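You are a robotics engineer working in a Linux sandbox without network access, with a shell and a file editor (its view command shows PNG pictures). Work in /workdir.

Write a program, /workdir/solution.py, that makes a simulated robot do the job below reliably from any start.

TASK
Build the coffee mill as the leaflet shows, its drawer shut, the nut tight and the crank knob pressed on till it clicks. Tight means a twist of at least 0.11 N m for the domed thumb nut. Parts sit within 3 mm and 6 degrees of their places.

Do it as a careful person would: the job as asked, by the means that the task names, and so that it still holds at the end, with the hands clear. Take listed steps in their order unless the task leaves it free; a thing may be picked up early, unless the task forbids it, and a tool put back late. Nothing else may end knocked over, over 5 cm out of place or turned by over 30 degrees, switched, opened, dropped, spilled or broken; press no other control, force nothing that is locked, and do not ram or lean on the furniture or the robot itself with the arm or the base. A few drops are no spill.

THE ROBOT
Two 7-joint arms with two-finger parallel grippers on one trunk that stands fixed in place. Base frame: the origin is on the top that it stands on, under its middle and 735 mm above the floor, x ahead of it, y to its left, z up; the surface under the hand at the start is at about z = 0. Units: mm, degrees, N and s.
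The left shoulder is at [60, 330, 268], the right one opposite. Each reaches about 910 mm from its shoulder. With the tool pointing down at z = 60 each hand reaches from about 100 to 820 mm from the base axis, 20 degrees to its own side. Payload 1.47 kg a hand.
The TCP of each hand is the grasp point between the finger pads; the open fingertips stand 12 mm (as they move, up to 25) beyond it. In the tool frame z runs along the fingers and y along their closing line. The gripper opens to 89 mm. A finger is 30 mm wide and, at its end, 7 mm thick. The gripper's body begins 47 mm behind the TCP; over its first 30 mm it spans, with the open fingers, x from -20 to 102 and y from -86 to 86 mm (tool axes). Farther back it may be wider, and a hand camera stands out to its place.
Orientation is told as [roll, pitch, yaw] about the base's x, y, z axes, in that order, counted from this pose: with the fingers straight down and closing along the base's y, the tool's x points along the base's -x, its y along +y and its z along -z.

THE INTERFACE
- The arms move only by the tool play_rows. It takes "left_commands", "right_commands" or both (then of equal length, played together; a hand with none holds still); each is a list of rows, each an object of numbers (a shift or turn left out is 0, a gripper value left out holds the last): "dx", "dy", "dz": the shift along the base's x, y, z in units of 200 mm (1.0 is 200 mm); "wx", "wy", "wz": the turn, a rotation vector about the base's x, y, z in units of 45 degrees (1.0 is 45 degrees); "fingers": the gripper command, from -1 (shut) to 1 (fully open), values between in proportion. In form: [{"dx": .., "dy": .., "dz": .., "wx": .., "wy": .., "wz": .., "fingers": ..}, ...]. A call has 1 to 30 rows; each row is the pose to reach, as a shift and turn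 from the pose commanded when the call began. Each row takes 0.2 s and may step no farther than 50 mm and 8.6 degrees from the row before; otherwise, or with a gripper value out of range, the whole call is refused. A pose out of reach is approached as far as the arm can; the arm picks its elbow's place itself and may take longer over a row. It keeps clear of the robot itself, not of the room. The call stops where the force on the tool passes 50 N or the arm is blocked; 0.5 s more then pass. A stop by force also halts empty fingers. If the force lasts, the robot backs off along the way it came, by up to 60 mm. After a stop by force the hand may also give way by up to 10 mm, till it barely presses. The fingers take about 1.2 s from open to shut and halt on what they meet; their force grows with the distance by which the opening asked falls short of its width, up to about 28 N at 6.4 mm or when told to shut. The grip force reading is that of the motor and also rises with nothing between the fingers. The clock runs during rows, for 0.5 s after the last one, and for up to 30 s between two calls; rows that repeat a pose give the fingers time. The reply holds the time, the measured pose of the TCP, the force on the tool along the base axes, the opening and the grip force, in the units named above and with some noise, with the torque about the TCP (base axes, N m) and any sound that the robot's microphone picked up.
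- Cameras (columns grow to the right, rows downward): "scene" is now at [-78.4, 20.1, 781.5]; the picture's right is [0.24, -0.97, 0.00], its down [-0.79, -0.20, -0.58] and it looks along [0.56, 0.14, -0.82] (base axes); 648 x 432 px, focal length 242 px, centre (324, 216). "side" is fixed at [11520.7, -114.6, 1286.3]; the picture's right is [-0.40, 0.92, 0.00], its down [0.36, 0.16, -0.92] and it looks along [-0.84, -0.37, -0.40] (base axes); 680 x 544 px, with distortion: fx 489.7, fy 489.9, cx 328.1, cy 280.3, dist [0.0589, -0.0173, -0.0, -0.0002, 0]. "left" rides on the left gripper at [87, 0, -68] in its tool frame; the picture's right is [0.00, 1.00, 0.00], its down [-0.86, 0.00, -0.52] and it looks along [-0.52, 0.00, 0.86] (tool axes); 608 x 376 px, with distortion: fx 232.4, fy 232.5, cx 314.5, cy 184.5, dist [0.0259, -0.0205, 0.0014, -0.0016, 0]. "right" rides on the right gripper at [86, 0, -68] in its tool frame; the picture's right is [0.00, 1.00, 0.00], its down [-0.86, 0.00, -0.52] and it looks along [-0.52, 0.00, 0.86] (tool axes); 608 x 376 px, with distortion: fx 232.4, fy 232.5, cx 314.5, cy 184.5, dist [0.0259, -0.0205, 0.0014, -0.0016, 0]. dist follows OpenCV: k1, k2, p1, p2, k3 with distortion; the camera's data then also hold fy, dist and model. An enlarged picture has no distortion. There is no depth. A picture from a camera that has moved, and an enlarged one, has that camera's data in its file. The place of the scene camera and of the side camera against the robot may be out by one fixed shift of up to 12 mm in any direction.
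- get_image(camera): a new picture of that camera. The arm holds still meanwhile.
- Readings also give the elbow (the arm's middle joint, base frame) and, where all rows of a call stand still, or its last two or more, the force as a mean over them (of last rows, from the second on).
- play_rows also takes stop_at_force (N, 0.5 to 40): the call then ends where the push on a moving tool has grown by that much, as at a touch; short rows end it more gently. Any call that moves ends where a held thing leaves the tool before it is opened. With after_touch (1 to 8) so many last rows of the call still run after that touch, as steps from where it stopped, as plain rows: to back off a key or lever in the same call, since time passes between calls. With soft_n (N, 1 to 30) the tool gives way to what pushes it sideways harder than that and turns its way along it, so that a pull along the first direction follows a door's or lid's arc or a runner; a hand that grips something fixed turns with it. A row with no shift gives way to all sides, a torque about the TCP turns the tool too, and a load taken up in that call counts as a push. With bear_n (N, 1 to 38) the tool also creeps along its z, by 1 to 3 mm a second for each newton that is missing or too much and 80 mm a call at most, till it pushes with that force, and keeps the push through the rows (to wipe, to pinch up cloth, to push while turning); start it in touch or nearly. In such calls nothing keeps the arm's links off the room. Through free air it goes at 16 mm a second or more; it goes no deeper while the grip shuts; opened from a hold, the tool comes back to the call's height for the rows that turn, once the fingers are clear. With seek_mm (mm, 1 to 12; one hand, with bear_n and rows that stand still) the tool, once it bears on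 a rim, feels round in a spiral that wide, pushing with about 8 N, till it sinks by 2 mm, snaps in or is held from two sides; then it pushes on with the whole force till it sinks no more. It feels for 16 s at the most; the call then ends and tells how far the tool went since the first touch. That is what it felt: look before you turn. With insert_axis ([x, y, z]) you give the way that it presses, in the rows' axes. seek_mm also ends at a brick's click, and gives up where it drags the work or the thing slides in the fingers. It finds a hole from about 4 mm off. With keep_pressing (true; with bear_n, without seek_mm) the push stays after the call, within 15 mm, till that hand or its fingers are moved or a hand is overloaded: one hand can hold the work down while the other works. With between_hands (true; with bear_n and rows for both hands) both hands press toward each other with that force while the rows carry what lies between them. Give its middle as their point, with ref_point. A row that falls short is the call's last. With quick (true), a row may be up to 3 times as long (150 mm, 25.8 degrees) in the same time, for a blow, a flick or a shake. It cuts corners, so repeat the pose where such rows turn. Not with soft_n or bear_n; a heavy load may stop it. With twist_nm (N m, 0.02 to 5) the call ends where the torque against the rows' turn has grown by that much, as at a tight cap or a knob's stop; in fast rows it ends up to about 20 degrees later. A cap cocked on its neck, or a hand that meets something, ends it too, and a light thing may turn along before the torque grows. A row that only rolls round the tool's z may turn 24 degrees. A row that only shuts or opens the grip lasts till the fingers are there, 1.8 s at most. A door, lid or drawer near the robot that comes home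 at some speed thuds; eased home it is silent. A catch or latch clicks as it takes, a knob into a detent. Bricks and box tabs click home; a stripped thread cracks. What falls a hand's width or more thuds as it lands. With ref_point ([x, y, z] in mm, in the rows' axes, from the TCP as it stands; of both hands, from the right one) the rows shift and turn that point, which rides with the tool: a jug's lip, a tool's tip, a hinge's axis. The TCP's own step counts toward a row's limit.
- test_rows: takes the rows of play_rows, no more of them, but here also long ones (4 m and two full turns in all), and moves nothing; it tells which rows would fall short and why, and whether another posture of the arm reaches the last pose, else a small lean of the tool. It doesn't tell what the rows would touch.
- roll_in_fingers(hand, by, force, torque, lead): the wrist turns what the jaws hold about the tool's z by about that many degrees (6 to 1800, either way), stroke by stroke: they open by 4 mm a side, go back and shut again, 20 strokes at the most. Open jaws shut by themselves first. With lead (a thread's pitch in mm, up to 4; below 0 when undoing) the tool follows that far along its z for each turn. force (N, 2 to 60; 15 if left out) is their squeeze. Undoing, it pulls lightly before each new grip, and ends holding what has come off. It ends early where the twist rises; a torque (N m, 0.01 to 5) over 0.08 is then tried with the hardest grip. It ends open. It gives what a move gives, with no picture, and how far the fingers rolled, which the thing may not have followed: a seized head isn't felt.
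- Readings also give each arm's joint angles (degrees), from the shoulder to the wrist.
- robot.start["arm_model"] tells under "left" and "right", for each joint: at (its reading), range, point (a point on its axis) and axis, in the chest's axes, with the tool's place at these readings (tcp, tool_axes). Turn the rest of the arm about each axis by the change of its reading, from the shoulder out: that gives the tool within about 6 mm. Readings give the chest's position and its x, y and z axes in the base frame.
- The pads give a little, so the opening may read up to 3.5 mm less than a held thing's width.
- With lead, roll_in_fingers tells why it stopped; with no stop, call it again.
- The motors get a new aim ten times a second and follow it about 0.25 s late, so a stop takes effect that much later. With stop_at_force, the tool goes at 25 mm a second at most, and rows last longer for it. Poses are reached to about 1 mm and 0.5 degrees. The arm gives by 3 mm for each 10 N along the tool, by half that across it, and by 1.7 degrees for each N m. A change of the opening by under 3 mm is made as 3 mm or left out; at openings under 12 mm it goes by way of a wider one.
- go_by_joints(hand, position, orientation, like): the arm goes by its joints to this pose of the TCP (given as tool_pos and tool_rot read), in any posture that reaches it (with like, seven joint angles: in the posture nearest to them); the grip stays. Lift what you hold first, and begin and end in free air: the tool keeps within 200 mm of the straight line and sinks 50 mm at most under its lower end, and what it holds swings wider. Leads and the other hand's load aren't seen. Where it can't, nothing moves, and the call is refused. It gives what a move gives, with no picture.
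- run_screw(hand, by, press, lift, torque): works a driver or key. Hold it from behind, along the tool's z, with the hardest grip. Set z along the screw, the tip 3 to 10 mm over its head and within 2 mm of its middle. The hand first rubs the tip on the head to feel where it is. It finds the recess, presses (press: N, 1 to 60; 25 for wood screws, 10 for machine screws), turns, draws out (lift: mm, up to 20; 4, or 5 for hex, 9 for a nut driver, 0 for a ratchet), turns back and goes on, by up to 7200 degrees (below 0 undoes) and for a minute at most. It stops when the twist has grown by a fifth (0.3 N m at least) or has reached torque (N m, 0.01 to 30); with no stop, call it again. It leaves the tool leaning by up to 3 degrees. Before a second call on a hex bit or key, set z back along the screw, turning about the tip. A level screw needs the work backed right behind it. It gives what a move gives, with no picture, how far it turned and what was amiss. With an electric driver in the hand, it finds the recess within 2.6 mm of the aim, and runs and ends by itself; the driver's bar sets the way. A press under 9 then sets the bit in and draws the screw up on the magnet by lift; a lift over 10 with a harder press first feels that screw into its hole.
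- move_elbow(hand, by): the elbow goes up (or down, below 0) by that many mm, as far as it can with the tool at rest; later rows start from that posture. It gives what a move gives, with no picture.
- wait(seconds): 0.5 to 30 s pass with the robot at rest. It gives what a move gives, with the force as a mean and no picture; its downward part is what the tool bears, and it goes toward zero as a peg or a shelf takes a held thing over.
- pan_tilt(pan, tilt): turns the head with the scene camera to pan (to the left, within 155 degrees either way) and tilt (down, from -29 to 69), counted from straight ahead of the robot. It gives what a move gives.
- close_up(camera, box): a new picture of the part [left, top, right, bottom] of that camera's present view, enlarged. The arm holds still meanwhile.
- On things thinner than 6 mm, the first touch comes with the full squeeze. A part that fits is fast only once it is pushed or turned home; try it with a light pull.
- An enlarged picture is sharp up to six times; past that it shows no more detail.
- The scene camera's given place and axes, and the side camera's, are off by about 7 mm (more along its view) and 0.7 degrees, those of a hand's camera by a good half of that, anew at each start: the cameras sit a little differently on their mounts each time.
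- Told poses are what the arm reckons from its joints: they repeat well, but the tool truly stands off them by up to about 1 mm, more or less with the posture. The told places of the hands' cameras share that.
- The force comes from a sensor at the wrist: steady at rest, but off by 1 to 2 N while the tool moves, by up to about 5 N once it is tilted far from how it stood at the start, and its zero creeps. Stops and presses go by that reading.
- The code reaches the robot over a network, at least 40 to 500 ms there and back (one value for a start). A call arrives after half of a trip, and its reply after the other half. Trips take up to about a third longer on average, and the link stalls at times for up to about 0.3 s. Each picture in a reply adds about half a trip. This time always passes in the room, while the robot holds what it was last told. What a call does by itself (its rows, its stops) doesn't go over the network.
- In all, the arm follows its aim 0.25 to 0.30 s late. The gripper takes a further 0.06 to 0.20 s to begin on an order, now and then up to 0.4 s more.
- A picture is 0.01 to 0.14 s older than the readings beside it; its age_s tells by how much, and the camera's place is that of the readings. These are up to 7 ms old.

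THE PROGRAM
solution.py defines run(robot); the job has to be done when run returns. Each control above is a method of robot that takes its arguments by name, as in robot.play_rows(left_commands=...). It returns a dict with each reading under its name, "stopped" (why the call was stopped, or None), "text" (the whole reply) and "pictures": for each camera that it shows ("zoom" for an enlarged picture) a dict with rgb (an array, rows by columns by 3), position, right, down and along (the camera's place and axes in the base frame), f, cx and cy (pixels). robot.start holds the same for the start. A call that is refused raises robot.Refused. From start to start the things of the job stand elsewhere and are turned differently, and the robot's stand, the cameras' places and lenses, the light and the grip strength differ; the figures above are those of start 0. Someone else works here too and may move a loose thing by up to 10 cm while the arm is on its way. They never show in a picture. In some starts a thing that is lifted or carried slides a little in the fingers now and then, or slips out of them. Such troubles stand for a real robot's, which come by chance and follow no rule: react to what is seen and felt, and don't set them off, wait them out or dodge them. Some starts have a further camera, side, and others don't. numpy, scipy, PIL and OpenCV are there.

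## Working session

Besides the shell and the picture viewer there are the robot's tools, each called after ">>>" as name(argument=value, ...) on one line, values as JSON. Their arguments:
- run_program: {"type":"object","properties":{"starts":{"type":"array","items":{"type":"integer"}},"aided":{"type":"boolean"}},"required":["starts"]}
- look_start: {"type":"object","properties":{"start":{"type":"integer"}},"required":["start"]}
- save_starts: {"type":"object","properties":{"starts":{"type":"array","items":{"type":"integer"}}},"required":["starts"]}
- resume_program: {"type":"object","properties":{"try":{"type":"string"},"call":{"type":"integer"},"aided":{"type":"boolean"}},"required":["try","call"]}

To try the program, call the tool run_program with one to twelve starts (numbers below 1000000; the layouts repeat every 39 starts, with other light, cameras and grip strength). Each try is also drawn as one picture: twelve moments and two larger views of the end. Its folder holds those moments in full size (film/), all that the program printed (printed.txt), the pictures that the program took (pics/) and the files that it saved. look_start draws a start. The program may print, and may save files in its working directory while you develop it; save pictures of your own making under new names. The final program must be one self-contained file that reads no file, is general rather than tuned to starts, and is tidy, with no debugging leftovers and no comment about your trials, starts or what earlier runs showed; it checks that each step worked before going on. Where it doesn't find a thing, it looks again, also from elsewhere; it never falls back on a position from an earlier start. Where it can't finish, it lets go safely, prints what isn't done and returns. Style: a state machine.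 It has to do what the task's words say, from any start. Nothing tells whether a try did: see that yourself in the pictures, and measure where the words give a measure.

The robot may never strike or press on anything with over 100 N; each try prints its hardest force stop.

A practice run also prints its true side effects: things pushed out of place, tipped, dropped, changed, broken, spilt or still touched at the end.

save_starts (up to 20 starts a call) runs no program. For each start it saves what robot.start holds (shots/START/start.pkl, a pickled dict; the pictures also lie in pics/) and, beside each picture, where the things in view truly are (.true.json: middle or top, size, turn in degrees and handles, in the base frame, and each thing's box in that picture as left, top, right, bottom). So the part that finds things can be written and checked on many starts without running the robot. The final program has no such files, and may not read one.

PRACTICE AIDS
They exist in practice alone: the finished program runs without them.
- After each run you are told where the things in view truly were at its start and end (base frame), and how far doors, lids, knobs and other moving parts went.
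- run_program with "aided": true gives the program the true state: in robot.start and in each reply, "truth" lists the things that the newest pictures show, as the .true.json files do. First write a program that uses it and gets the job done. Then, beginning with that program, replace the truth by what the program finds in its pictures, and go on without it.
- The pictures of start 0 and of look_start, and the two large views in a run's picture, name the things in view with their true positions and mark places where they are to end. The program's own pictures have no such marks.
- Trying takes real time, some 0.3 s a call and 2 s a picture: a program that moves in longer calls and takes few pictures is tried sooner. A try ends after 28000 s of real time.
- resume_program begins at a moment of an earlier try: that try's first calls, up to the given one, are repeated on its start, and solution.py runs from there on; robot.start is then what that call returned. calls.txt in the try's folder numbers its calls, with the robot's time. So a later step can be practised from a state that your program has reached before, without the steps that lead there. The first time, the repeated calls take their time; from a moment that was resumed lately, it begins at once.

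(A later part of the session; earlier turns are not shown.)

```bash
cd /workdir && wc -l src/*.py && cat src/a_base.py src/b_arm.py
```

```text
  110 src/a_base.py
  168 src/b_arm.py
  137 src/c_shapes.py
  134 src/d_kit.py
  153 src/e_plan.py
  245 src/f_vision.py
  161 src/g_grasp.py
  170 src/h_look.py
  526 src/i_job.py
 1804 total
"""Builds the coffee mill of the leaflet with one arm, its hand camera and the head camera."""
import itertools
from collections import Counter
from contextlib import suppress
from dataclasses import dataclass
from enum import Enum, auto
from functools import cache, cached_property

import cv2
import numpy as np
from scipy import ndimage, sparse
from scipy.spatial.transform import Rotation

# ---------------------------------------------------------------- poses (4 x 4, mm and degrees)

X, Y, Z = np.eye(3)
TOOL_DOWN = np.diag([-1.0, 1.0, -1.0, 1.0])


class Trouble(Exception):
    """A step did not work; the state machine looks again and decides what to do."""


class Slipped(Trouble):
    """The held part has left the fingers."""


class Refused(Trouble):
    """The robot would not make a move."""


class CaseMoved(Trouble):
    """The case is not where it was."""


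def frame(at=(0, 0, 0), turn=(0, 0, 0)):
    pose = np.eye(4)
    pose[:3, :3] = Rotation.from_rotvec(np.array(turn, float), degrees=True).as_matrix()
    pose[:3, 3] = at
    return pose


def spun(turn):
    return frame(turn=turn)


def over(axis, *angles):
    return [spun(angle * axis) for angle in angles]


def turned_about(pose, point, turn):
    return frame(point, turn) @ frame(-np.array(point)) @ pose


def placed(pose, at):
    pose = pose.copy()
    pose[:3, 3] = at
    return pose


def shifted(pose, by):
    return placed(pose, pose[:3, 3] + by)


def inverse(pose):
    return np.linalg.inv(pose)


def carry(pose, points):
    return np.asarray(points, float) @ np.swapaxes(pose[..., :3, :3], -1, -2) + (
        pose[:3, 3] if pose.ndim == 2 else pose[:, None, :3, 3])


def turn_between(start, end):
    return Rotation.from_matrix(end[..., :3, :3] @ np.swapaxes(start[..., :3, :3], -1, -2)).as_rotvec(degrees=True)


def blend(start, end, share):
    turned = spun(share * turn_between(start, end)) @ start
    return placed(turned, start[:3, 3] + share * (end[:3, 3] - start[:3, 3]))


def norm(vectors):
    return np.linalg.norm(vectors, axis=-1)


def unit(vectors):
    return vectors / (norm(vectors)[..., None] + 1e-12)


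def heading(vector):
    return np.degrees(np.arctan2(vector[..., 1], vector[..., 0]))


def wrapped(angle, period=360):
    return (angle + period / 2) % period - period / 2


def from_vertical(direction):
    return np.degrees(np.arccos(np.clip(unit(direction)[..., 2], -1, 1)))


def pointing_down(yaw, tilt=0.0, roll=0.0):
    """Tool axes. A positive tilt lowers the hand camera, a roll lowers one finger."""
    return spun(yaw * Z) @ spun(-tilt * Y) @ spun(roll * X) @ TOOL_DOWN


def line(start, end, step=45.0, turn_step=8.0):
    count = int(max(norm(end[:3, 3] - start[:3, 3]) / step, norm(turn_between(start, end)) / turn_step)) + 1
    return [blend(start, end, (i + 1) / count) for i in range(count)]


# ---------------------------------------------------------------- the arm

FULL_GAP = 89.0
CAMERA_IN_TOOL = np.array([[0, -0.8565, -0.5162, 86.7], [1, 0, 0, 0], [0, -0.5162, 0.8565, -68], [0, 0, 0, 1]])


def finger_reach(gap):
    """How far the fingertips stand beyond the TCP at this opening."""
    return np.sqrt(55 ** 2 - (gap / 2 - 9) ** 2) - 30.04


class Chain:
    """Kinematics of one arm, for many postures at once."""

    def __init__(self, model, chest):
        self.zero = np.array(model['at'])
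        self.limits = np.array(model['range']).T
        self.points = np.array(model['point']) + chest
        self.axes = unit(np.array(model['axis']))
        self.tool = frame(np.array(model['tcp']) + chest, Rotation.from_matrix(
            np.array(model['tool_axes']).T).as_rotvec(degrees=True))
        self.shoulder = self.points[0]

    def forward(self, joints):
        """Tool poses, and a point on and the direction of each joint's axis."""
        moved = np.tile(np.eye(4), (len(joints), 1, 1))
        points, axes = [], []
        for point, axis, angle in zip(self.points, self.axes, np.radians(joints - self.zero).T):
            points.append(moved[:, :3, :3] @ point + moved[:, :3, 3])
            axes.append(moved[:, :3, :3] @ axis)
            cross = np.cross(np.eye(3), axis)
            link = np.tile(np.eye(4), (len(joints), 1, 1))
            link[:, :3, :3] += np.sin(angle)[:, None, None] * cross + (1 - np.cos(angle))[:, None, None] * (cross @ cross)
            link[:, :3, 3] = point - link[:, :3, :3] @ point
            moved = moved @ link
        return moved @ self.tool, np.stack(points, 1), np.stack(axes, 1)

    def solve(self, targets, joints, rounds=30):
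        """Joint angles near the given ones, with the elbow's swing kept, and whether they reach the targets."""
        joints = np.array(joints, float)
        for _ in range(rounds):
            tools, points, axes = self.forward(joints)
            miss = np.hstack([targets[:, :3, 3] - tools[:, :3, 3], 3.5 * turn_between(tools, targets)])
            if np.abs(miss).max() < 0.05:
                break
            rates = np.concatenate([np.cross(axes, tools[:, None, :3, 3] - points), 200 * axes], 2)
            rates[:, 2] = 0
            pull = np.linalg.solve(np.swapaxes(rates, 1, 2) @ rates + 30 * np.eye(6), miss[..., None])
            change = np.degrees(rates @ pull)[..., 0]
            joints += change * np.minimum(1, 25 / (np.abs(change).max(1, keepdims=True) + 1e-9))
            joints[:, :6] = np.clip(joints[:, :6], *self.limits[:, :6])
        return joints, np.abs(miss).max(1) < 0.5

    def upright(self, targets):
        """The postures with the elbow up and the wrist unflipped."""
        joints = np.tile([0.0, 10, 0, 100, 0, 70, 0], (len(targets), 1))
        wrist = targets[:, :3, 3] - 247 * targets[:, :3, 2] - self.shoulder
        joints[:, 0] = heading(wrist) * self.axes[0, 2]
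        tools, _, axes = self.forward(joints)
        joints[:, 6] = (turn_between(tools, targets) * axes[:, 6]).sum(1)
        joints, reached = self.solve(targets, joints)
        joints[:, 6] = wrapped(joints[:, 6])
        return joints, reached

    def slack(self, joints):
        """Degrees left to the nearest joint limit or to a stretched elbow or wrist."""
        to_limit = np.minimum(joints - self.limits[0], self.limits[1] - joints).min(1)
        return np.minimum(to_limit, np.minimum(joints[:, 3] - 22, joints[:, 5] - 10))


class Arm:
    """One arm, moved by absolute poses. `goal` follows the pose that was last commanded. `load` names the part that it
    holds, at `load_pose` in the tool frame and with the opening `load_gap`."""

    def __init__(self, robot, side):
        self.robot, self.side = robot, side
        self.load = self.load_pose = self.load_gap = None
        self.chain = Chain(robot.start['arm_model'][side], np.array(robot.start['chest position']))
        self.read(robot.start)
        self.goal = self.pose

    def read(self, reply):
        angles = Rotation.from_euler('xyz', reply[self.side + '_tool_rot'], degrees=True)
        self.pose = frame(reply[self.side + '_tool_pos'], angles.as_rotvec(degrees=True)) @ TOOL_DOWN
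        self.joints = np.array(reply[self.side + '_joint angles'])
        self.force = np.array(reply[self.side + '_force'])
        self.moment = np.array(reply[self.side + '_moment'])
        self.gap = reply[self.side + '_finger_gap']
        self.text = reply['text']

    def call(self, control, **arguments):
        try:
            reply = getattr(self.robot, control)(**arguments)
        except self.robot.Refused as refusal:
            raise Refused(f'{control} was refused: {refusal}')
        self.read(reply)
        stopped = reply['stopped'] or ''
        if self.load and ('left the tool' in stopped or self.gap < 0.5 * self.load_gap):
            self.goal = self.pose
            raise Slipped(f'the {self.load} slipped out of the fingers')
        return stopped

    def give_up_goal(self, reason):
        self.goal = self.pose
        raise Trouble(reason)

    def play(self, poses, gap=None, **options):
        """Runs through the poses; tells whether a touch or a twist ended that early."""
        for first in range(0, len(poses), 30):
            batch, rows = poses[first:first + 30], []
            for pose in batch:
                values = np.r_[(pose[:3, 3] - self.goal[:3, 3]) / 200, turn_between(self.goal, pose) / 45]
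                rows.append(dict(zip(('dx', 'dy', 'dz', 'wx', 'wy', 'wz'), values.tolist())))
                if gap is not None:
                    rows[-1]['fingers'] = float(np.clip(2 * gap / FULL_GAP - 1, -1, 1))
            stopped = self.call('play_rows', **{self.side + '_commands': rows}, **options)
            if 'as much as was asked' in stopped:
                way = [pose for ends in zip([self.goal] + batch, batch) for pose in line(*ends, 0.2, 0.2)]
                self.goal = min(way, key=self.distance_to)
                return True
            if 'left the tool' in stopped:
                self.goal = self.pose
                return self.move(poses[-1], gap=gap, **options)
            if stopped:
                self.give_up_goal(stopped)
            self.goal = batch[-1]
            if 'out of reach' in self.text and self.distance_to(self.goal) > 3:
                self.give_up_goal('a pose was out of reach')
        return False

    def distance_to(self, pose):
        return norm(pose[:3, 3] - self.pose[:3, 3]) + norm(turn_between(self.pose, pose))

    def move(self, *targets, step=45.0, **options):
        return self.play([pose for ends in zip((self.goal,) + targets, targets) for pose in line(*ends, step)], **options)

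    def feel(self, target, force, step=4.0):
        """Goes toward the target; tells whether something was touched on the way."""
        return self.move(target, step=step, stop_at_force=force)

    def settle(self, target, swing=1.6):
        """Arrives with a fading shake, which frees the joints from their friction."""
        way = target[:3, 3] - self.chain.shoulder
        across = unit(np.cross(Z, way))
        shake = swing * (across + np.cross(across, Z) + 0.6 * Z)
        poses = [shifted(target, share * shake) for share in (1, -0.8, 0.55, -0.3, 0)]
        self.play(line(self.goal, poses[0]) + poses[1:])

    def grip(self, gap):
        self.play([self.goal], gap)

    def rest(self):
        self.call('wait', seconds=0.5)

    def roll(self, by, **options):
        """Turns what lies between the fingers, stroke by stroke."""
        self.call('roll_in_fingers', hand=self.side, by=by, **options)
        self.goal = self.pose

    def swing(self, target, joints):
        angles = Rotation.from_matrix((spun(0.01 * (X + Y)) @ target @ TOOL_DOWN)[:3, :3]).as_euler('xyz', degrees=True)
        stopped = self.call('go_by_joints', hand=self.side, position=target[:3, 3].tolist(),
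                            orientation=angles.tolist(), like=joints.tolist())
        if stopped or self.distance_to(target) > 5:
            self.give_up_goal(stopped or 'a pose was out of reach')
        self.goal = target
```

```bash
cd /workdir && cat src/c_shapes.py src/d_kit.py
```

```text
# ---------------------------------------------------------------- shapes

def box_distance(points, half):
    beyond = np.abs(points) - half
    return norm(np.maximum(beyond, 0)) + np.minimum(beyond.max(-1), 0)


class Block:
    faces = np.array([[0, 2, 3, 1], [4, 5, 7, 6], [0, 1, 5, 4], [2, 6, 7, 3], [0, 4, 6, 2], [1, 3, 7, 5]])

    def __init__(self, xs, ys, zs, pose=np.eye(4)):
        self.pose = pose @ frame(np.mean([xs, ys, zs], 1))
        self.half = np.ptp([xs, ys, zs], axis=1) / 2
        self.corners = carry(self.pose, self.half * np.array(list(itertools.product((-1, 1), repeat=3)))[:, ::-1])

    def distance(self, points):
        return box_distance(carry(inverse(self.pose), points), self.half)


class Turned:
    """A body of revolution about z; its profile of (radius, height) runs counterclockwise."""

    def __init__(self, profile, pose=np.eye(4), sides=32):
        self.pose, self.profile = pose, np.array(profile, float)
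        angles = np.arange(sides) * 2 * np.pi / sides
        self.corners = carry(pose, [(max(r, 1e-3) * np.cos(a), max(r, 1e-3) * np.sin(a), z) for r, z in profile for a in angles])
        grid = np.arange(len(self.corners)).reshape(-1, sides)
        faces = np.stack([grid, np.roll(grid, -1, 1), np.roll(grid, (-1, -1), (0, 1)), np.roll(grid, -1, 0)], -1)
        self.faces = (faces if profile[0][0] else faces[:-1]).reshape(-1, 4)

    def distance(self, points):
        local = carry(inverse(self.pose), points)
        offset = np.c_[norm(local[:, :2]) + 1e-6, local[:, 2] + 1e-6][:, None] - self.profile
        run = np.roll(self.profile, -1, 0) - self.profile
        share = np.clip((offset * run).sum(2) / (run * run).sum(1), 0, 1)
        level = offset[..., 1] / (run[:, 1] + 1e-12)
        crossings = ((level >= 0) & (level < 1) & (level * run[:, 0] > offset[..., 0])).sum(1)
        return norm(offset - share[..., None] * run).min(1) * np.where(crossings % 2, -1, 1)


class Shape:
    """A union of solids, with samples along its edges and over its skin."""

    def __init__(self, *solids, spacing=2.0):
        self.solids, self.sketches = solids, {}
        self.corners = np.vstack([solid.corners for solid in solids])
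        firsts = np.cumsum([0] + [len(solid.corners) for solid in solids])
        faces = np.vstack([solid.faces + first for solid, first in zip(solids, firsts)])
        self.middle = (self.corners.max(0) + self.corners.min(0)) / 2
        self.half = self.corners.max(0) - self.middle
        self.radius = norm(self.corners - self.middle).max()
        self.triangles = self.corners[np.vstack([faces[:, :3], faces[:, [0, 2, 3]]])]
        quads = self.corners[faces]
        areas = np.cross(quads[:, 2] - quads[:, 0], quads[:, 3] - quads[:, 1]) / 2
        self.sample_edges(faces, unit(areas), spacing)
        chance = np.random.default_rng(0)
        chosen = quads[chance.choice(len(quads), 200, p=norm(areas) / norm(areas).sum())]
        u, v = chance.random((2, 200, 1))
        self.skin = (1 - v) * ((1 - u) * chosen[:, 0] + u * chosen[:, 1]) + v * ((1 - u) * chosen[:, 3] + u * chosen[:, 2])

    def sample_edges(self, faces, normals, spacing):
        owners, samples = {}, []
        for face, normal in zip(faces, normals):
            for ends in zip(face, np.roll(face, -1)):
                owners.setdefault(tuple(sorted(ends)), []).append(normal)
        for (first, last), pair in owners.items():
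            run = self.corners[last] - self.corners[first]
            count = int(np.ceil((norm(run) - 0.05) / spacing))
            samples += [(self.corners[first] + (i + 0.5) / count * run, run / count, *pair) for i in range(count)]
        points, runs, left, right = np.array(samples).transpose(1, 0, 2)
        in_corner = self.distance(points + 0.3 * (left + right)) < 0
        in_seam = np.minimum(self.distance(points + 0.3 * (left - right)), self.distance(points + 0.3 * (right - left))) < 0
        real = in_corner | ~in_seam | ((left * right).sum(1) > 0.1)
        self.points, self.runs, self.left, self.right = points[real], runs[real], left[real], right[real]

    def distance(self, points):
        return np.min([solid.distance(points) for solid in self.solids], 0)

    def hides(self, eye, points):
        """Which of the points lie behind the shape."""
        fans, rays = self.triangles - eye, points - eye
        sides = np.cross(np.roll(fans, -1, 1), np.roll(fans, -2, 1))
        volume = (fans[:, 0] * sides[:, 0]).sum(1)
        facing = volume < -1e-6
        shares = (sides[facing] / volume[facing, None, None]) @ rays.T
        return ((shares.min(1) >= 0) & (shares.sum(1) > 1 + 0.5 / norm(rays))).any(0)

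    def outline(self, eye):
        """The samples of the silhouette and of the sharp edges that this eye sees, and the edges' runs there."""
        left, right = (((eye - self.points) * normals).sum(1) > 0 for normals in (self.left, self.right))
        sharp = (self.left * self.right).sum(1) < 0.75
        shown = np.flatnonzero((left != right) | (sharp & left))
        shown = shown[~self.hides(eye, self.points[shown])]
        return self.points[shown], self.runs[shown]

    def sketch(self, eye):
        """A thinned outline, remembered for about this direction of view."""
        direction = tuple(np.round(6 * unit(eye - self.middle)))
        if direction not in self.sketches:
            points, runs = self.outline(self.middle + 400 * unit(np.array(direction)))
            every = np.linspace(0, len(points) - 1, min(len(points), 70)).astype(int)
            self.sketches[direction] = points[every], runs[every]
        return self.sketches[direction]


FINGER_BALLS = np.array(
    [(x, 3.5, -back, 3.5) for x in (-11.5, -5.75, 0, 5.75, 11.5) for back in (3.5, 10, 18, 27, 35)]
    + [(x, 8, -back, 6) for x in (-2, 2) for back in (17, 27, 38)]
    + [(0, out, -back, 10) for out, back in ((9, 46), (23, 55), (39, 62))])
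BODY_BALLS = np.array(
    [(x, y, -61, 14) for x in (-13, 0, 13) for y in (-29, -7, 7, 29)]
    + [(x, side * y, -92, radius) for x, y, radius in ((0, 14, 33), (-44, 12, 24)) for side in (-1, 1)]
    + [(0, 0, -125, 44), (0, 0, -165, 48), (45, 0, -101, 10), (62, 0, -91, 10), (92, 0, -76, 23)])


def hand_balls(poses, gaps):
    """The centres and radii of balls that fill the gripper and its camera, at each pose and opening."""
    gaps = np.broadcast_to(gaps, len(poses))[:, None, None]
    finger = FINGER_BALLS[:, :3] + gaps / 2 * Y + finger_reach(gaps) * Z
    body = np.broadcast_to(BODY_BALLS[:, :3], (len(poses), len(BODY_BALLS), 3))
    radii = np.r_[FINGER_BALLS[:, 3], FINGER_BALLS[:, 3], BODY_BALLS[:, 3]]
    return carry(poses, np.hstack([finger, finger * (1, -1, 1), body])), radii


def fingertips(gap, grow=0.0):
    """The solids of the two fingertips, as the camera sees them."""
    sizes = ((14.7, 0, 2.1, 2.3), (15.6, 2.1, 7.1, 2.55), (7.3, 7.1, 14.1, 11.4))
    return [Block((-half - grow, half + grow), (gap / 2 + inner - grow / 2, gap / 2 + outer + grow),
                  (finger_reach(gap) - 39, finger_reach(gap) - short + grow), spun(turn * Z))
            for half, inner, outer, short in sizes for turn in (0, 180)]


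def gripper_screen(gap):
    links = [Block((-12, 12), (min(gap / 2, gap / 4 + 7), gap / 2 + 50), (-46, finger_reach(gap) - 39), side) for side in over(Z, 0, 180)]
    return Shape(*fingertips(gap, 0.8), *links, Block((-20, 20), (-80, 80), (-110, -46)), spacing=100)


# ---------------------------------------------------------------- the kit

BOARD_HALF = np.array([384.0, 274.0])
BOARD_HEIGHT = 9.0
CASE_HEIGHT = 98.0
CRANK_ARM = 78.1
SPINDLE_TIP = np.array([0, 0, 109.0])
PIN_TIP = np.array([CRANK_ARM, 0, 25])
DOME_CENTRE, DOME_RADIUS = np.array([0, 0, 9.6]), 11.4
DRAWER_KNOB = np.array([0, -25.6, 25])

ON_BOARD = {'board': np.eye(4), 'easel': frame((0, 75, 0)), 'stand': frame((-160, 0, 0)), 'rests': frame((266.5, -140, 0)),
            'case': frame((0, -45, 0)), 'spindle': frame((-160, 0, 18))}
CASE_TOP = Shape(Block((-60, 60), (-58, 58), (90.4, 98)), Turned([(20.6, 98), (20.62, 98), (20.62, 98.02), (20.6, 98.02)]))
FIXTURES = {
    'table': Shape(Block((0, 1300), (-800, 800), (-50, 0)), spacing=2000),
    'board': Shape(Block((-390, 390), (-280, 280), (-BOARD_HEIGHT, 0)), spacing=2000),
    'easel': Shape(Block((-212, 212), (0, 60), (0, 300), spun(-27 * X)), Block((-212, 212), (60, 195), (0, 200)), spacing=50),
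    'stand': Shape(Block((-20, 20), (-20, 20), (0, 18))),
    'rests': Shape(*(Block((x - 4, x + 4), (-20, 20), (0, 8)) for x in (-39, 39))),
    'case': Shape(*CASE_TOP.solids, Block((-61.5, 61.5), (-53, 59.5), (0, 10)), Block((-54, 54), (-52, 52), (56, 90.4)),
                  Block((-54, -30.25), (-52, 52), (10, 56)), Block((30.25, 54), (-52, 52), (10, 56)),
                  Block((-30.25, 30.25), (44, 52), (10, 56))),
    'other hand': Shape(Block((-70, 115), (-70, 70), (-310, -35)), Block((-16, 16), (-35, 35), (-35, 25)), spacing=2000),
}
GROUND = ('table', 'board')


@dataclass
class Hold:
    """Where the pads may meet a part: y of the pose is their closing line, z their usual way in. The fingertips go
    `depth` beyond that point. A hold that is not firm only serves to move the part about."""
    pose: np.ndarray
    width: float
    depth: float
    cost: float
    is_firm: bool


def hold(at, width, depth, yaw=0.0, roll=0.0, cost=0.0, is_firm=True):
    return Hold(placed(pointing_down(yaw, 0, roll), at), width, depth, cost, is_firm)


@dataclass
class Seat:
    """A part's place in the case's frame. The other figures are distances from there, back along the way in: where it
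    arrives, where it first meets its guide, and between which it may be let go. A `centred` part sets the loose
    spindle upright on its way. `sag` is a point of the part and the turn about it by which it may tip once let go."""
    pose: np.ndarray
    guide: str
    arrive: float
    entry: float
    let_go: tuple = (0.0, 0.0)
    lift_cost: float = 0.25
    centred: bool = False
    is_level: bool = False
    sag: tuple = None

    @property
    def back(self):
        return -Y if self.is_level else Z

    @property
    def sags(self):
        return [np.eye(4)] + [turned_about(np.eye(4), self.sag[0], share * self.sag[1]) for share in (0.5, 1) if self.sag]


@dataclass
class Part:
    """`attitudes` are the turns, from upright, in which it can lie, the usual one first. `droop` and `wobble` are how
    many degrees it usually turns in the fingers: about their closing line, and toward a pad."""
    shape: Shape
    tone: str
    seat: Seat
    holds: list
    attitudes: list
    is_round: bool = True
    is_mirror: bool = False
    droop: float = 0.15
    wobble: float = 0.02


PARTS = {
    'drawer': Part(
        Shape(Block((-29.4, -25.9), (0, 94), (0, 43)), Block((25.9, 29.4), (0, 94), (0, 43)),
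              Block((-25.9, 25.9), (0, 3.5), (0, 43)), Block((-25.9, 25.9), (90.5, 94), (0, 43)),
              Block((-25.9, 25.9), (3.5, 90.5), (0, 3.5)), Block((-35.8, 35.8), (-6, 0), (0, 49.5)),
              Turned([(0, 6), (4.2, 6), (4.2, 14), (8.8, 18), (8.8, 25.6), (0, 25.6)], frame((0, 0, 25), 90 * X), 16)),
        'warm', Seat(frame((0, -52, 11.3)), 'case', 115, 94, (48, 69), 0.9, is_level=True, sag=((0, 80, 0), 6 * X)),
        [hold((0, y, 34), 59, 8, yaw, cost=cost) for yaw in (90, 270) for y, cost in ((25, 0), (45, 6))],
        over(Y, 0, 90, -90, 180), is_round=False),
    'spindle': Part(
        Shape(Turned([(0, -16), (4, -16), (4, 0), (11, 0), (11, 3), (5, 3), (5, 91), (0, 91)], sides=24),
              Block((-3.2, 3.2), (-3.2, 3.2), (91, 99)), Turned([(0, 99), (3, 99), (3, 108), (2, 109), (0, 109)], sides=16)),
        'steel', Seat(frame((0, 0, 78)), 'case', 58, 16),
        [hold((0, 0, 78), 10, 9), hold((0, 0, 55), 10, 5, cost=2)], over(Y, 94.4), droop=1),
    'cone': Part(
        Shape(Turned([(5.5, 0), (13.5, 0), (9, 25), (5.5, 25)])),
        'dark', Seat(frame((0, 0, 81)), 'spindle', 124, 106, (6, 34), centred=True),
        [hold((0, 0, 18), 21.5, 3.5), hold((0, 0, 11), 23, 4, cost=3)], over(Y, 0, 100.2, 180), wobble=1),
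    'ring burr': Part(
        Shape(Turned([(15.5, 0), (20, 0), (20, 29.4), (19.4, 30), (14.2, 30)])),
        'dark', Seat(frame((0, 0, 78)), 'case', 127, 20, (0, 14)),
        [hold((0, 0, 24), 40, 4), hold((0, 0, 15), 40, 5, cost=2)], over(Y, 0, 90, 180)),
    'hopper': Part(
        Shape(Turned([(20.8, 0), (25, 0), (25, 11), (34.4, 18.3), (44.5, 33.5), (45.8, 44), (42.7, 44), (41.3, 34.5),
                      (32, 20.5), (20.8, 12)], sides=48)),
        'warm', Seat(frame((0, 0, 98)), 'case', 110, 10),
        [hold((0, 43, 39), 5.5, 4, yaw, roll) for yaw, roll in ((0, -6), (180, 6))], over(Y, 0, 180), droop=3, wobble=4),
    'lid': Part(
        Shape(Turned([(5.6, 0), (41, 0), (41, 5.5), (46.4, 5.5), (46.4, 8.6), (13.1, 14.7), (13.1, 24), (5.6, 24)], sides=48)),
        'warm', Seat(frame((0, 0, 136.5)), 'spindle', 70, 50.5, centred=True),
        [hold((0, 0, 20.5), 26.2, 4)], over(Y, 0, 180, 160)),
    'setting ring': Part(
        Shape(Turned([(5.6, 0), (17, 0), (17, 7.3), (16.1, 8.2), (5.6, 8.2)])),
        'warm', Seat(frame((0, 0, 160.5)), 'spindle', 46, 26.5), [hold((0, 0, 5.5), 34, 3.2)], over(Y, 0, 90)),
    'crank': Part(
        Shape(Block((-11, -3.7), (-11, 11), (0, 8)), Block((3.7, 11), (-11, 11), (0, 8)),
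              Block((-3.7, 3.7), (-11, -3.7), (0, 8)), Block((-3.7, 3.7), (3.7, 11), (0, 8)), Block((11, 70), (-5.7, 5.7), (0, 8)),
              Turned([(0, 0), (10, 0), (10, 8), (3.5, 8), (3.5, 25), (0, 25)], frame((CRANK_ARM, 0, 0)), 24)),
        'warm', Seat(frame((0, 0, 169)), 'spindle', 38, 18, sag=((9, 0, 0), 10 * Y)),
        [hold((x, 0, 5.5), width, 3.2, yaw, cost=cost) for yaw in (0, 180) for x, width, cost in ((0, 22, 0), (34, 11.4, 8))]
        + [hold((CRANK_ARM, 0, 17), 7, 5, yaw, cost=20, is_firm=False) for yaw in range(0, 360, 30)],
        over(X, 0, 30, -30, 90, -90), is_round=False, droop=3),
    'nut': Part(
        Shape(Turned([(0, 0), (11.2, 0), (11.2, 12), (9.5, 16), (5.3, 19), (0, 20)])),
        'steel', Seat(frame((0, 0, 183)), 'spindle', 22, 4), [hold((0, 0, 9), 22.4, 5)], over(Y, 0), is_mirror=True),
    'knob': Part(
        Shape(Turned([(3.6, 0), (8.65, 0), (8.65, 5.6), (13.1, 19.5), (13.6, 26.2), (10.1, 35), (0.01, 35), (0.01, 18), (3.6, 18)])),
        'red', Seat(frame((CRANK_ARM, 0, 178.5)), 'crank', 32, 15.5), [hold((0, 0, 23), 27, 8)], over(Y, 77.4, 0, 180), droop=2, wobble=3),
}
SHAPES = {**FIXTURES, **{name: part.shape for name, part in PARTS.items()}}
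```

```bash
cd /workdir && cat src/e_plan.py src/g_grasp.py
```

```text
# ---------------------------------------------------------------- free ways

AMPLE_ROOM = 45.0
STAND_OFF = 65.0


def tightness(room, least, penalty):
    return np.where(room > least, np.maximum(10 - room, 0) ** 2 / 8, penalty)


class Bench(dict):
    """The poses of the things that are known to stand on the table, by name."""

    def room(self, centres, radii, names=None):
        """The distance from each set of balls to the nearest of the named things, or of all."""
        radii = np.broadcast_to(radii, centres.shape[:-1])
        room = np.full(radii.shape, AMPLE_ROOM)
        for name in self.keys() if names is None else self.keys() & set(names):
            shape, local = SHAPES[name], carry(inverse(self[name]), centres)
            near = box_distance(local - shape.middle, shape.half) - radii < room
            room[near] = np.minimum(room[near], shape.distance(local[near]) - radii[near])
        return room.min(-1)

    def sight(self, eyes, point, names=None):
        """How far the lines from the eyes to the point pass from the things."""
        return self.room(eyes[:, None] + np.linspace(0, 0.88, 30)[:, None] * (point - eyes)[:, None], 0.0, names)


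def cheapest_way(cost, start, end):
    """The cells of the cheapest way across a grid, after the first; none if it is barred."""
    cell = np.arange(cost.size).reshape(cost.shape)
    pairs = ((cell[:-1], cell[1:], 1.0), (cell[:, :-1], cell[:, 1:], 0.8),
             (cell[:-1, :-1], cell[1:, 1:], 1.3), (cell[:-1, 1:], cell[1:, :-1], 1.3))
    first, second = (np.concatenate([pair[i].ravel() for pair in pairs]) for i in (0, 1))
    lengths = np.concatenate([np.full(pair[0].size, pair[2]) for pair in pairs])
    graph = sparse.csr_matrix((lengths * (cost.flat[first] + cost.flat[second]), (first, second)), (cost.size,) * 2)
    total, before = sparse.csgraph.dijkstra(graph, False, cell[end], return_predecessors=True)
    way = [cell[start]]
    while np.isfinite(total[way[-1]]) and way[-1] != cell[end]:
        way.append(before[way[-1]])
    return way[1:]


class Hand(Arm):
    """An arm that finds its way among the things."""

    def __init__(self, robot, side, bench):
        super().__init__(robot, side)
        self.bench = bench

    def hand_room(self, poses, gaps, names=None):
        return self.bench.room(*hand_balls(poses, gaps), names)

    def arm_room(self, joints, reached):
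        _, points, axes = self.chain.forward(joints)
        elbow, wrist, flange = points[:, 3], points[:, 4], points[:, 6]
        forearm = axes[:, 4] * ((elbow - wrist) * axes[:, 4]).sum(1, keepdims=True)
        centres = [wrist + share * forearm for share in np.linspace(0, 1, 8)] + [elbow, flange, flange + 60 * axes[:, 6]]
        room = self.bench.room(np.stack(centres, 1), 58.0)
        return np.where(reached & (self.chain.slack(joints) > 4), room, -np.inf)

    def strain(self, poses):
        """What it costs the arm to reach each pose; infinite where it cannot."""
        joints, reached = self.chain.upright(poses)
        room, slack = self.arm_room(joints, reached), self.chain.slack(joints)
        cost = np.maximum(25 - slack, 0) ** 2 / 20 + np.maximum(30 - room, 0) / 3 + np.abs(joints[:, 6]) / 60
        return np.where(room > 5, cost, np.inf)

    def toll(self, joints, reached=True):
        """What passing through each posture costs. A load is kept low, where a slip does least harm."""
        poses = self.chain.forward(joints)[0]
        room = np.minimum(self.hand_room(poses, self.gap), self.arm_room(joints, reached))
        wanted, height = 40, 0
        if self.load:
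            room = np.minimum(room, self.bench.room(carry(poses @ self.load_pose, SHAPES[self.load].skin), 3.0))
            wanted, height = 22, poses[:, 2, 3] / 40
        return np.where(room > 0, 1 + height + np.maximum(wanted - room, 0) ** 2 / 4, np.inf)

    def route(self, target):
        """The postures along a free way to the target, found among all heights over the direct swing."""
        (first, last), _ = self.chain.upright(np.array([self.goal, target]))
        fine = self.chain.forward(np.linspace(first, last, 21))[0]
        count = 20 * max(norm(np.diff(fine[:, :2, 3], axis=0)).max() / 28, norm(turn_between(fine[:-1], fine[1:])).max() / 7.5)
        swing = np.linspace(first, last, int(count) + 2)
        ends = self.goal[2, 3], target[2, 3]
        levels = np.union1d(np.arange(min(ends), max(*ends, 440) + 1, 20), ends)
        poses = np.repeat(self.chain.forward(swing)[0], len(levels), 0)
        poses[:, 2, 3] = np.tile(levels, len(swing))
        joints, reached = self.chain.solve(poses, np.repeat(swing, len(levels), 0))
        toll = self.toll(joints, reached).reshape(len(swing), -1)
        start, end = (0, np.searchsorted(levels, ends[0])), (-1, np.searchsorted(levels, ends[1]))
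        toll[start] = toll[end] = 1
        return joints[cheapest_way(toll, start, end)]

    def follow(self, way, target):
        """Goes along the way in as few joint moves as are no worse than it."""
        tolls = self.toll(way)
        while len(way):
            for count in range(len(way), 0, -1):
                short = self.toll(np.linspace(self.joints, way[count - 1], 2 * count + 1)[2:])
                if count == 1 or short.max() <= 1.3 * tolls[:count].max() + 2 and short.mean() <= 1.15 * tolls[:count].mean() + 1:
                    break
            poses = list(self.chain.forward(way[:count])[0])
            if count == len(way):
                poses[-1] = target
            if self.distance_to(poses[-1]) < 60:
                self.move(poses[-1], step=25)
            else:
                try:
                    self.swing(poses[-1], way[count - 1])
                except Refused:
                    self.move(*poses)
            way, tolls = way[count:], tolls[count:]

    def travel(self, *choices):
        """Goes to the first of the poses to which there is a free way."""
        for target in choices:
            way = self.route(target)
            if len(way):
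                return self.follow(way, target)
        raise Trouble('no free way was found')

    def face(self, point, distance, direction):
        """Goes to where the camera sees the point from that far, looking along the direction as nearly as it can."""
        poses = np.array([pointing_down(yaw, tilt) for yaw in range(0, 360, 15) for tilt in range(-50, 91, 10)])
        in_tool = CAMERA_IN_TOOL[:3, 3] + distance * np.array([-np.sin(0.3), 0, np.cos(0.3)])
        poses[:, :3, 3] = point - poses[:, :3, :3] @ in_tool
        eyes = (poses @ CAMERA_IN_TOOL)[:, :3, 3]
        cost = 60 * norm(unit(point - eyes) - unit(np.array(direction, float))) + 3 * self.strain(poses)
        cost += 3 * np.maximum(12 - self.bench.sight(eyes, point, ['easel']), 0)
        cost[self.hand_room(poses, self.gap) < 25] = np.inf
        self.travel(*(poses[i] for i in np.argsort(cost)[:8] if np.isfinite(cost[i])))

    def choose(self, poses, gaps, names=None, costs=0.0):
        """The pose that is easiest to reach and keeps the hand clear of the named things, also at the stand-off."""
        costs = costs + self.strain(poses) + self.strain(poses @ frame(-STAND_OFF * Z)) / 2
        for back in (0, STAND_OFF / 2, STAND_OFF):
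            costs += tightness(self.hand_room(poses @ frame(-back * Z), gaps, names), 1.0, np.inf)
        if not np.isfinite(costs).any():
            raise Trouble('there is no room for the hand')
        return poses[costs.argmin()]

    def park(self):
        """Goes up and out to its own side, where it hides nothing."""
        outward = np.sign(self.chain.shoulder[1])
        pose = placed(pointing_down(180 + 20 * outward), self.chain.shoulder + (300, 110 * outward, 150))
        if 'case' in self.bench:
            self.travel(pose)
        else:
            self.move(placed(self.goal, np.r_[self.goal[:2, 3], max(self.goal[2, 3], 400)]))
            self.swing(pose, self.chain.upright(pose[None])[0][0])


# ---------------------------------------------------------------- grasps

SPINS = np.array(over(Z, *range(0, 360, 15)))
BLOCKED = 100.0


@dataclass
class Grasps:
    """Tool poses in a part's frame, each with the part's width there, the opening on the way in, and a cost."""
    poses: np.ndarray
    widths: np.ndarray
    openings: np.ndarray
    costs: np.ndarray

    def __getitem__(self, chosen):
        return Grasps(self.poses[chosen], self.widths[chosen], self.openings[chosen], self.costs[chosen])


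@cache
def grasps(name, firmly):
    """All the ways to take the part in which the hand touches it with the pads only."""
    part, found = PARTS[name], []
    for held, tilt, offset, shallower, spare in itertools.product(
            part.holds, range(-180, 180, 10), (0, -6, 6, -11, 11), (0, 3), (20, 10)):
        if held.depth - shallower >= 2 and (held.is_firm or not firmly):
            pose = held.pose @ spun(tilt * Y) @ frame((offset, 0, held.depth - shallower - finger_reach(held.width)))
            cost = held.cost + (offset / 5) ** 2 + 1.5 * shallower + 0.4 * (20 - spare)
            found.append((pose, held.width, min(held.width + spare, FULL_GAP - 1), cost))
    found, alone = Grasps(*map(np.array, zip(*found))), Bench({name: np.eye(4)})
    for error in ((2, 0, 0), (-2, 0, 0), (2.5, 0, -4), (-2.5, 0, -4)):
        found = found[alone.room(*hand_balls(found.poses @ frame(error), found.widths + 5)) > -0.5]
    for back in (0, 15, 30):
        found = found[alone.room(*hand_balls(found.poses @ frame(-back * Z), found.openings)) > 1]
    return found


@dataclass
class Plan:
    """Take `name` with the tool at `grasp` in its frame, and let it go at `place`: on the mill, or aside."""
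    name: str
    grasp: np.ndarray
    width: float
    opening: float
    place: np.ndarray
    lift: float
    blockers: list
    is_final: bool
    setbacks: int = 0


class Planner:
    """Finds a grasp that suits both where a part lies and where it is to go. It shuns the tool poses in `failed`."""

    def __init__(self, hand, built):
        self.hand, self.bench, self.built = hand, hand.bench, built
        self.failed = []

    def loose(self, name):
        return [other for other in PARTS if other in self.bench and other != name and other not in self.built]

    def access_room(self, tools, held, names):
        """The hand's clearance as it comes in open and shuts, or opens and leaves."""
        stages = [(tools, held.widths)] + [(tools @ frame(-back * Z), held.openings) for back in (0, 15, 35, STAND_OFF)]
        return np.min([self.hand.hand_room(poses, gaps, names) for poses, gaps in stages], 0)

    def access_cost(self, name, tools, held):
        slant = from_vertical(tools[:, :3, :3] @ (CAMERA_IN_TOOL[:3, 3] - 20 * Z))
        cost = held.costs + (from_vertical(-tools[:, :3, 2]) / 22) ** 2 + (np.maximum(slant - 45, 0) / 8) ** 2
        for tool in self.failed:
            cost += 30 * (norm(tools[:, :3, 3] - tool[:3, 3]) + norm(turn_between(tool, tools)) < 25)
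        fixed = self.bench.keys() - {name, *GROUND, *self.loose(name)}
        checks = [lambda i: np.where(self.hand.hand_room(tools[i], held.widths[i], GROUND) > 1, 0, np.inf),
                  lambda i: tightness(self.access_room(tools[i], held[i], fixed), 1.0, np.inf),
                  lambda i: self.hand.strain(tools[i]),
                  lambda i: self.hand.strain(tools[i] @ frame(-STAND_OFF * Z)) / 2,
                  lambda i: tightness(self.access_room(tools[i], held[i], self.loose(name)), 2.0, BLOCKED)]
        for check in checks:
            alive = np.isfinite(cost)
            if alive.any():
                cost[alive] += check(alive)
        return cost

    def picks(self, name, firmly):
        """The grasps that the arm can make where the part lies, each at its best turn round the part's axis, and that turn."""
        found, pose = grasps(name, firmly), self.bench[name]
        spins = SPINS if PARTS[name].is_round else SPINS[:1]
        tools = pose @ spins @ found.poses[:, None]
        steep = (tools[..., 2, 2] < -0.5) & (np.abs(tools[..., 2, 1]) < (0.2 if PARTS[name].is_round else 0.6))
        cost = np.full(steep.shape, np.inf)
        cost[steep] = self.access_cost(name, tools[steep], found[np.nonzero(steep)[0]])
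        alive = np.isfinite(cost)
        if alive.any():
            eyes = (tools[alive] @ frame(-STAND_OFF * Z) @ CAMERA_IN_TOOL)[:, :3, 3]
            sight = self.bench.sight(eyes, carry(pose, SHAPES[name].middle), self.bench.keys() - {name, *GROUND})
            cost[alive] += 2 * np.maximum(10 - sight, 0)
        best = [i for i in np.argsort(cost.min(1)) if alive[i].any()][:150]
        return Grasps(found.poses, found.widths, found.openings, cost.min(1))[best], spins[cost.argmin(1)][best]

    def plan(self, name, places, lifts, costs, is_final):
        """The cheapest plan that ends at one of the places, or None."""
        found, spins = self.picks(name, is_final)
        best, least = None, np.inf
        for first in range(0, len(spins), 10):
            if found.costs[first] < least:
                some, where = grid(np.arange(first, min(first + 10, len(spins))), np.arange(len(places))).T
                total = self.access_cost(name, places[where] @ found.poses[some], found[some]) + costs[where]
                if total.min() < least:
                    best, least = (some[total.argmin()], where[total.argmin()]), total.min()
        if best is None:
            return None
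        held, spin, place = found[[best[0]]], spins[best[0]], places[best[1]]
        tools = np.array([self.bench[name] @ spin, place]) @ held.poses[0]
        blockers = [other for other in self.loose(name)
                    if self.access_room(tools, held, [other]).min() < 2 or self.lies_on(other, name)]
        return Plan(name, spin @ held.poses[0], held.widths[0], held.openings[0], place @ inverse(spin), lifts[best[1]],
                    blockers, is_final)

    def lies_on(self, upper, name):
        skin = carry(self.bench[name], SHAPES[name].skin)
        return self.bench.room(skin + 6 * Z, 0.0, [upper]) < min(self.bench.room(skin, 0.0, [upper]), 0) - 1.5

    def drawer_lane(self):
        seat = PARTS['drawer'].seat
        return carry(self.bench['case'] @ seat.pose, grid(np.linspace(-24, 24, 5), np.arange(-seat.arrive - 30, -10, 12), [10]))

    def to_mill(self, name, home):
        """The plan to bring the part to its home, or to as near as it may be let go."""
        seat, spins = PARTS[name].seat, SPINS if PARTS[name].is_round else SPINS[:1]
        lifts = np.arange(seat.let_go[0], seat.let_go[1] + 1, 7)
        places = np.array([home @ frame(lift * seat.back) @ spin for spin in spins for lift in lifts])
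        lifts = np.tile(lifts, len(spins))
        plan = self.plan(name, places, lifts, seat.lift_cost * (lifts - lifts[0]), True)
        if plan and name == 'drawer':
            plan.blockers += [other for other in self.loose(name) if self.bench.room(self.drawer_lane(), 20.0, [other]) < 0]
        return plan

    def free_spots(self, name):
        """Spots on the board with room all round the part, within easy reach and near to where it is."""
        shape = SHAPES[name]
        spots = carry(self.bench['board'], grid(np.arange(-320, 321, 20), np.arange(-220, 21, 20), [10]))
        room = np.min([SHAPES[other].distance(carry(inverse(self.bench[other]), spots))
                       for other in self.bench.keys() - set(GROUND)], 0) - norm(shape.half[:2])
        if 'drawer' not in self.built:
            room = np.minimum(room, norm(spots[:, None] - self.drawer_lane()).min(1) - norm(shape.half[:2]) - 15)
        cost = 4 * np.maximum(45 - room, 0) + np.abs(norm((spots - self.hand.chain.shoulder)[:, :2]) - 470) / 2
        cost += norm(spots - self.bench.get(name, self.hand.pose)[:3, 3]) / 3
        return spots[np.argsort(cost)[:2]]

    def places_aside(self, name):
        """Free poses on the board, and what they cost: the usual attitude least."""
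        part = PARTS[name]
        places = [resting(part.shape, spin @ attitude, spot, BOARD_HEIGHT)
                  for spot in self.free_spots(name) for attitude in part.attitudes for spin in SPINS[::2]]
        return np.array(places), np.array([0.5 * norm(turn_between(part.attitudes[0], attitude))
                                           for _ in range(2) for attitude in part.attitudes for _ in SPINS[::2]])

    def aside(self, name):
        places, costs = self.places_aside(name)
        return self.plan(name, places, np.zeros(len(places)), costs, False)
```

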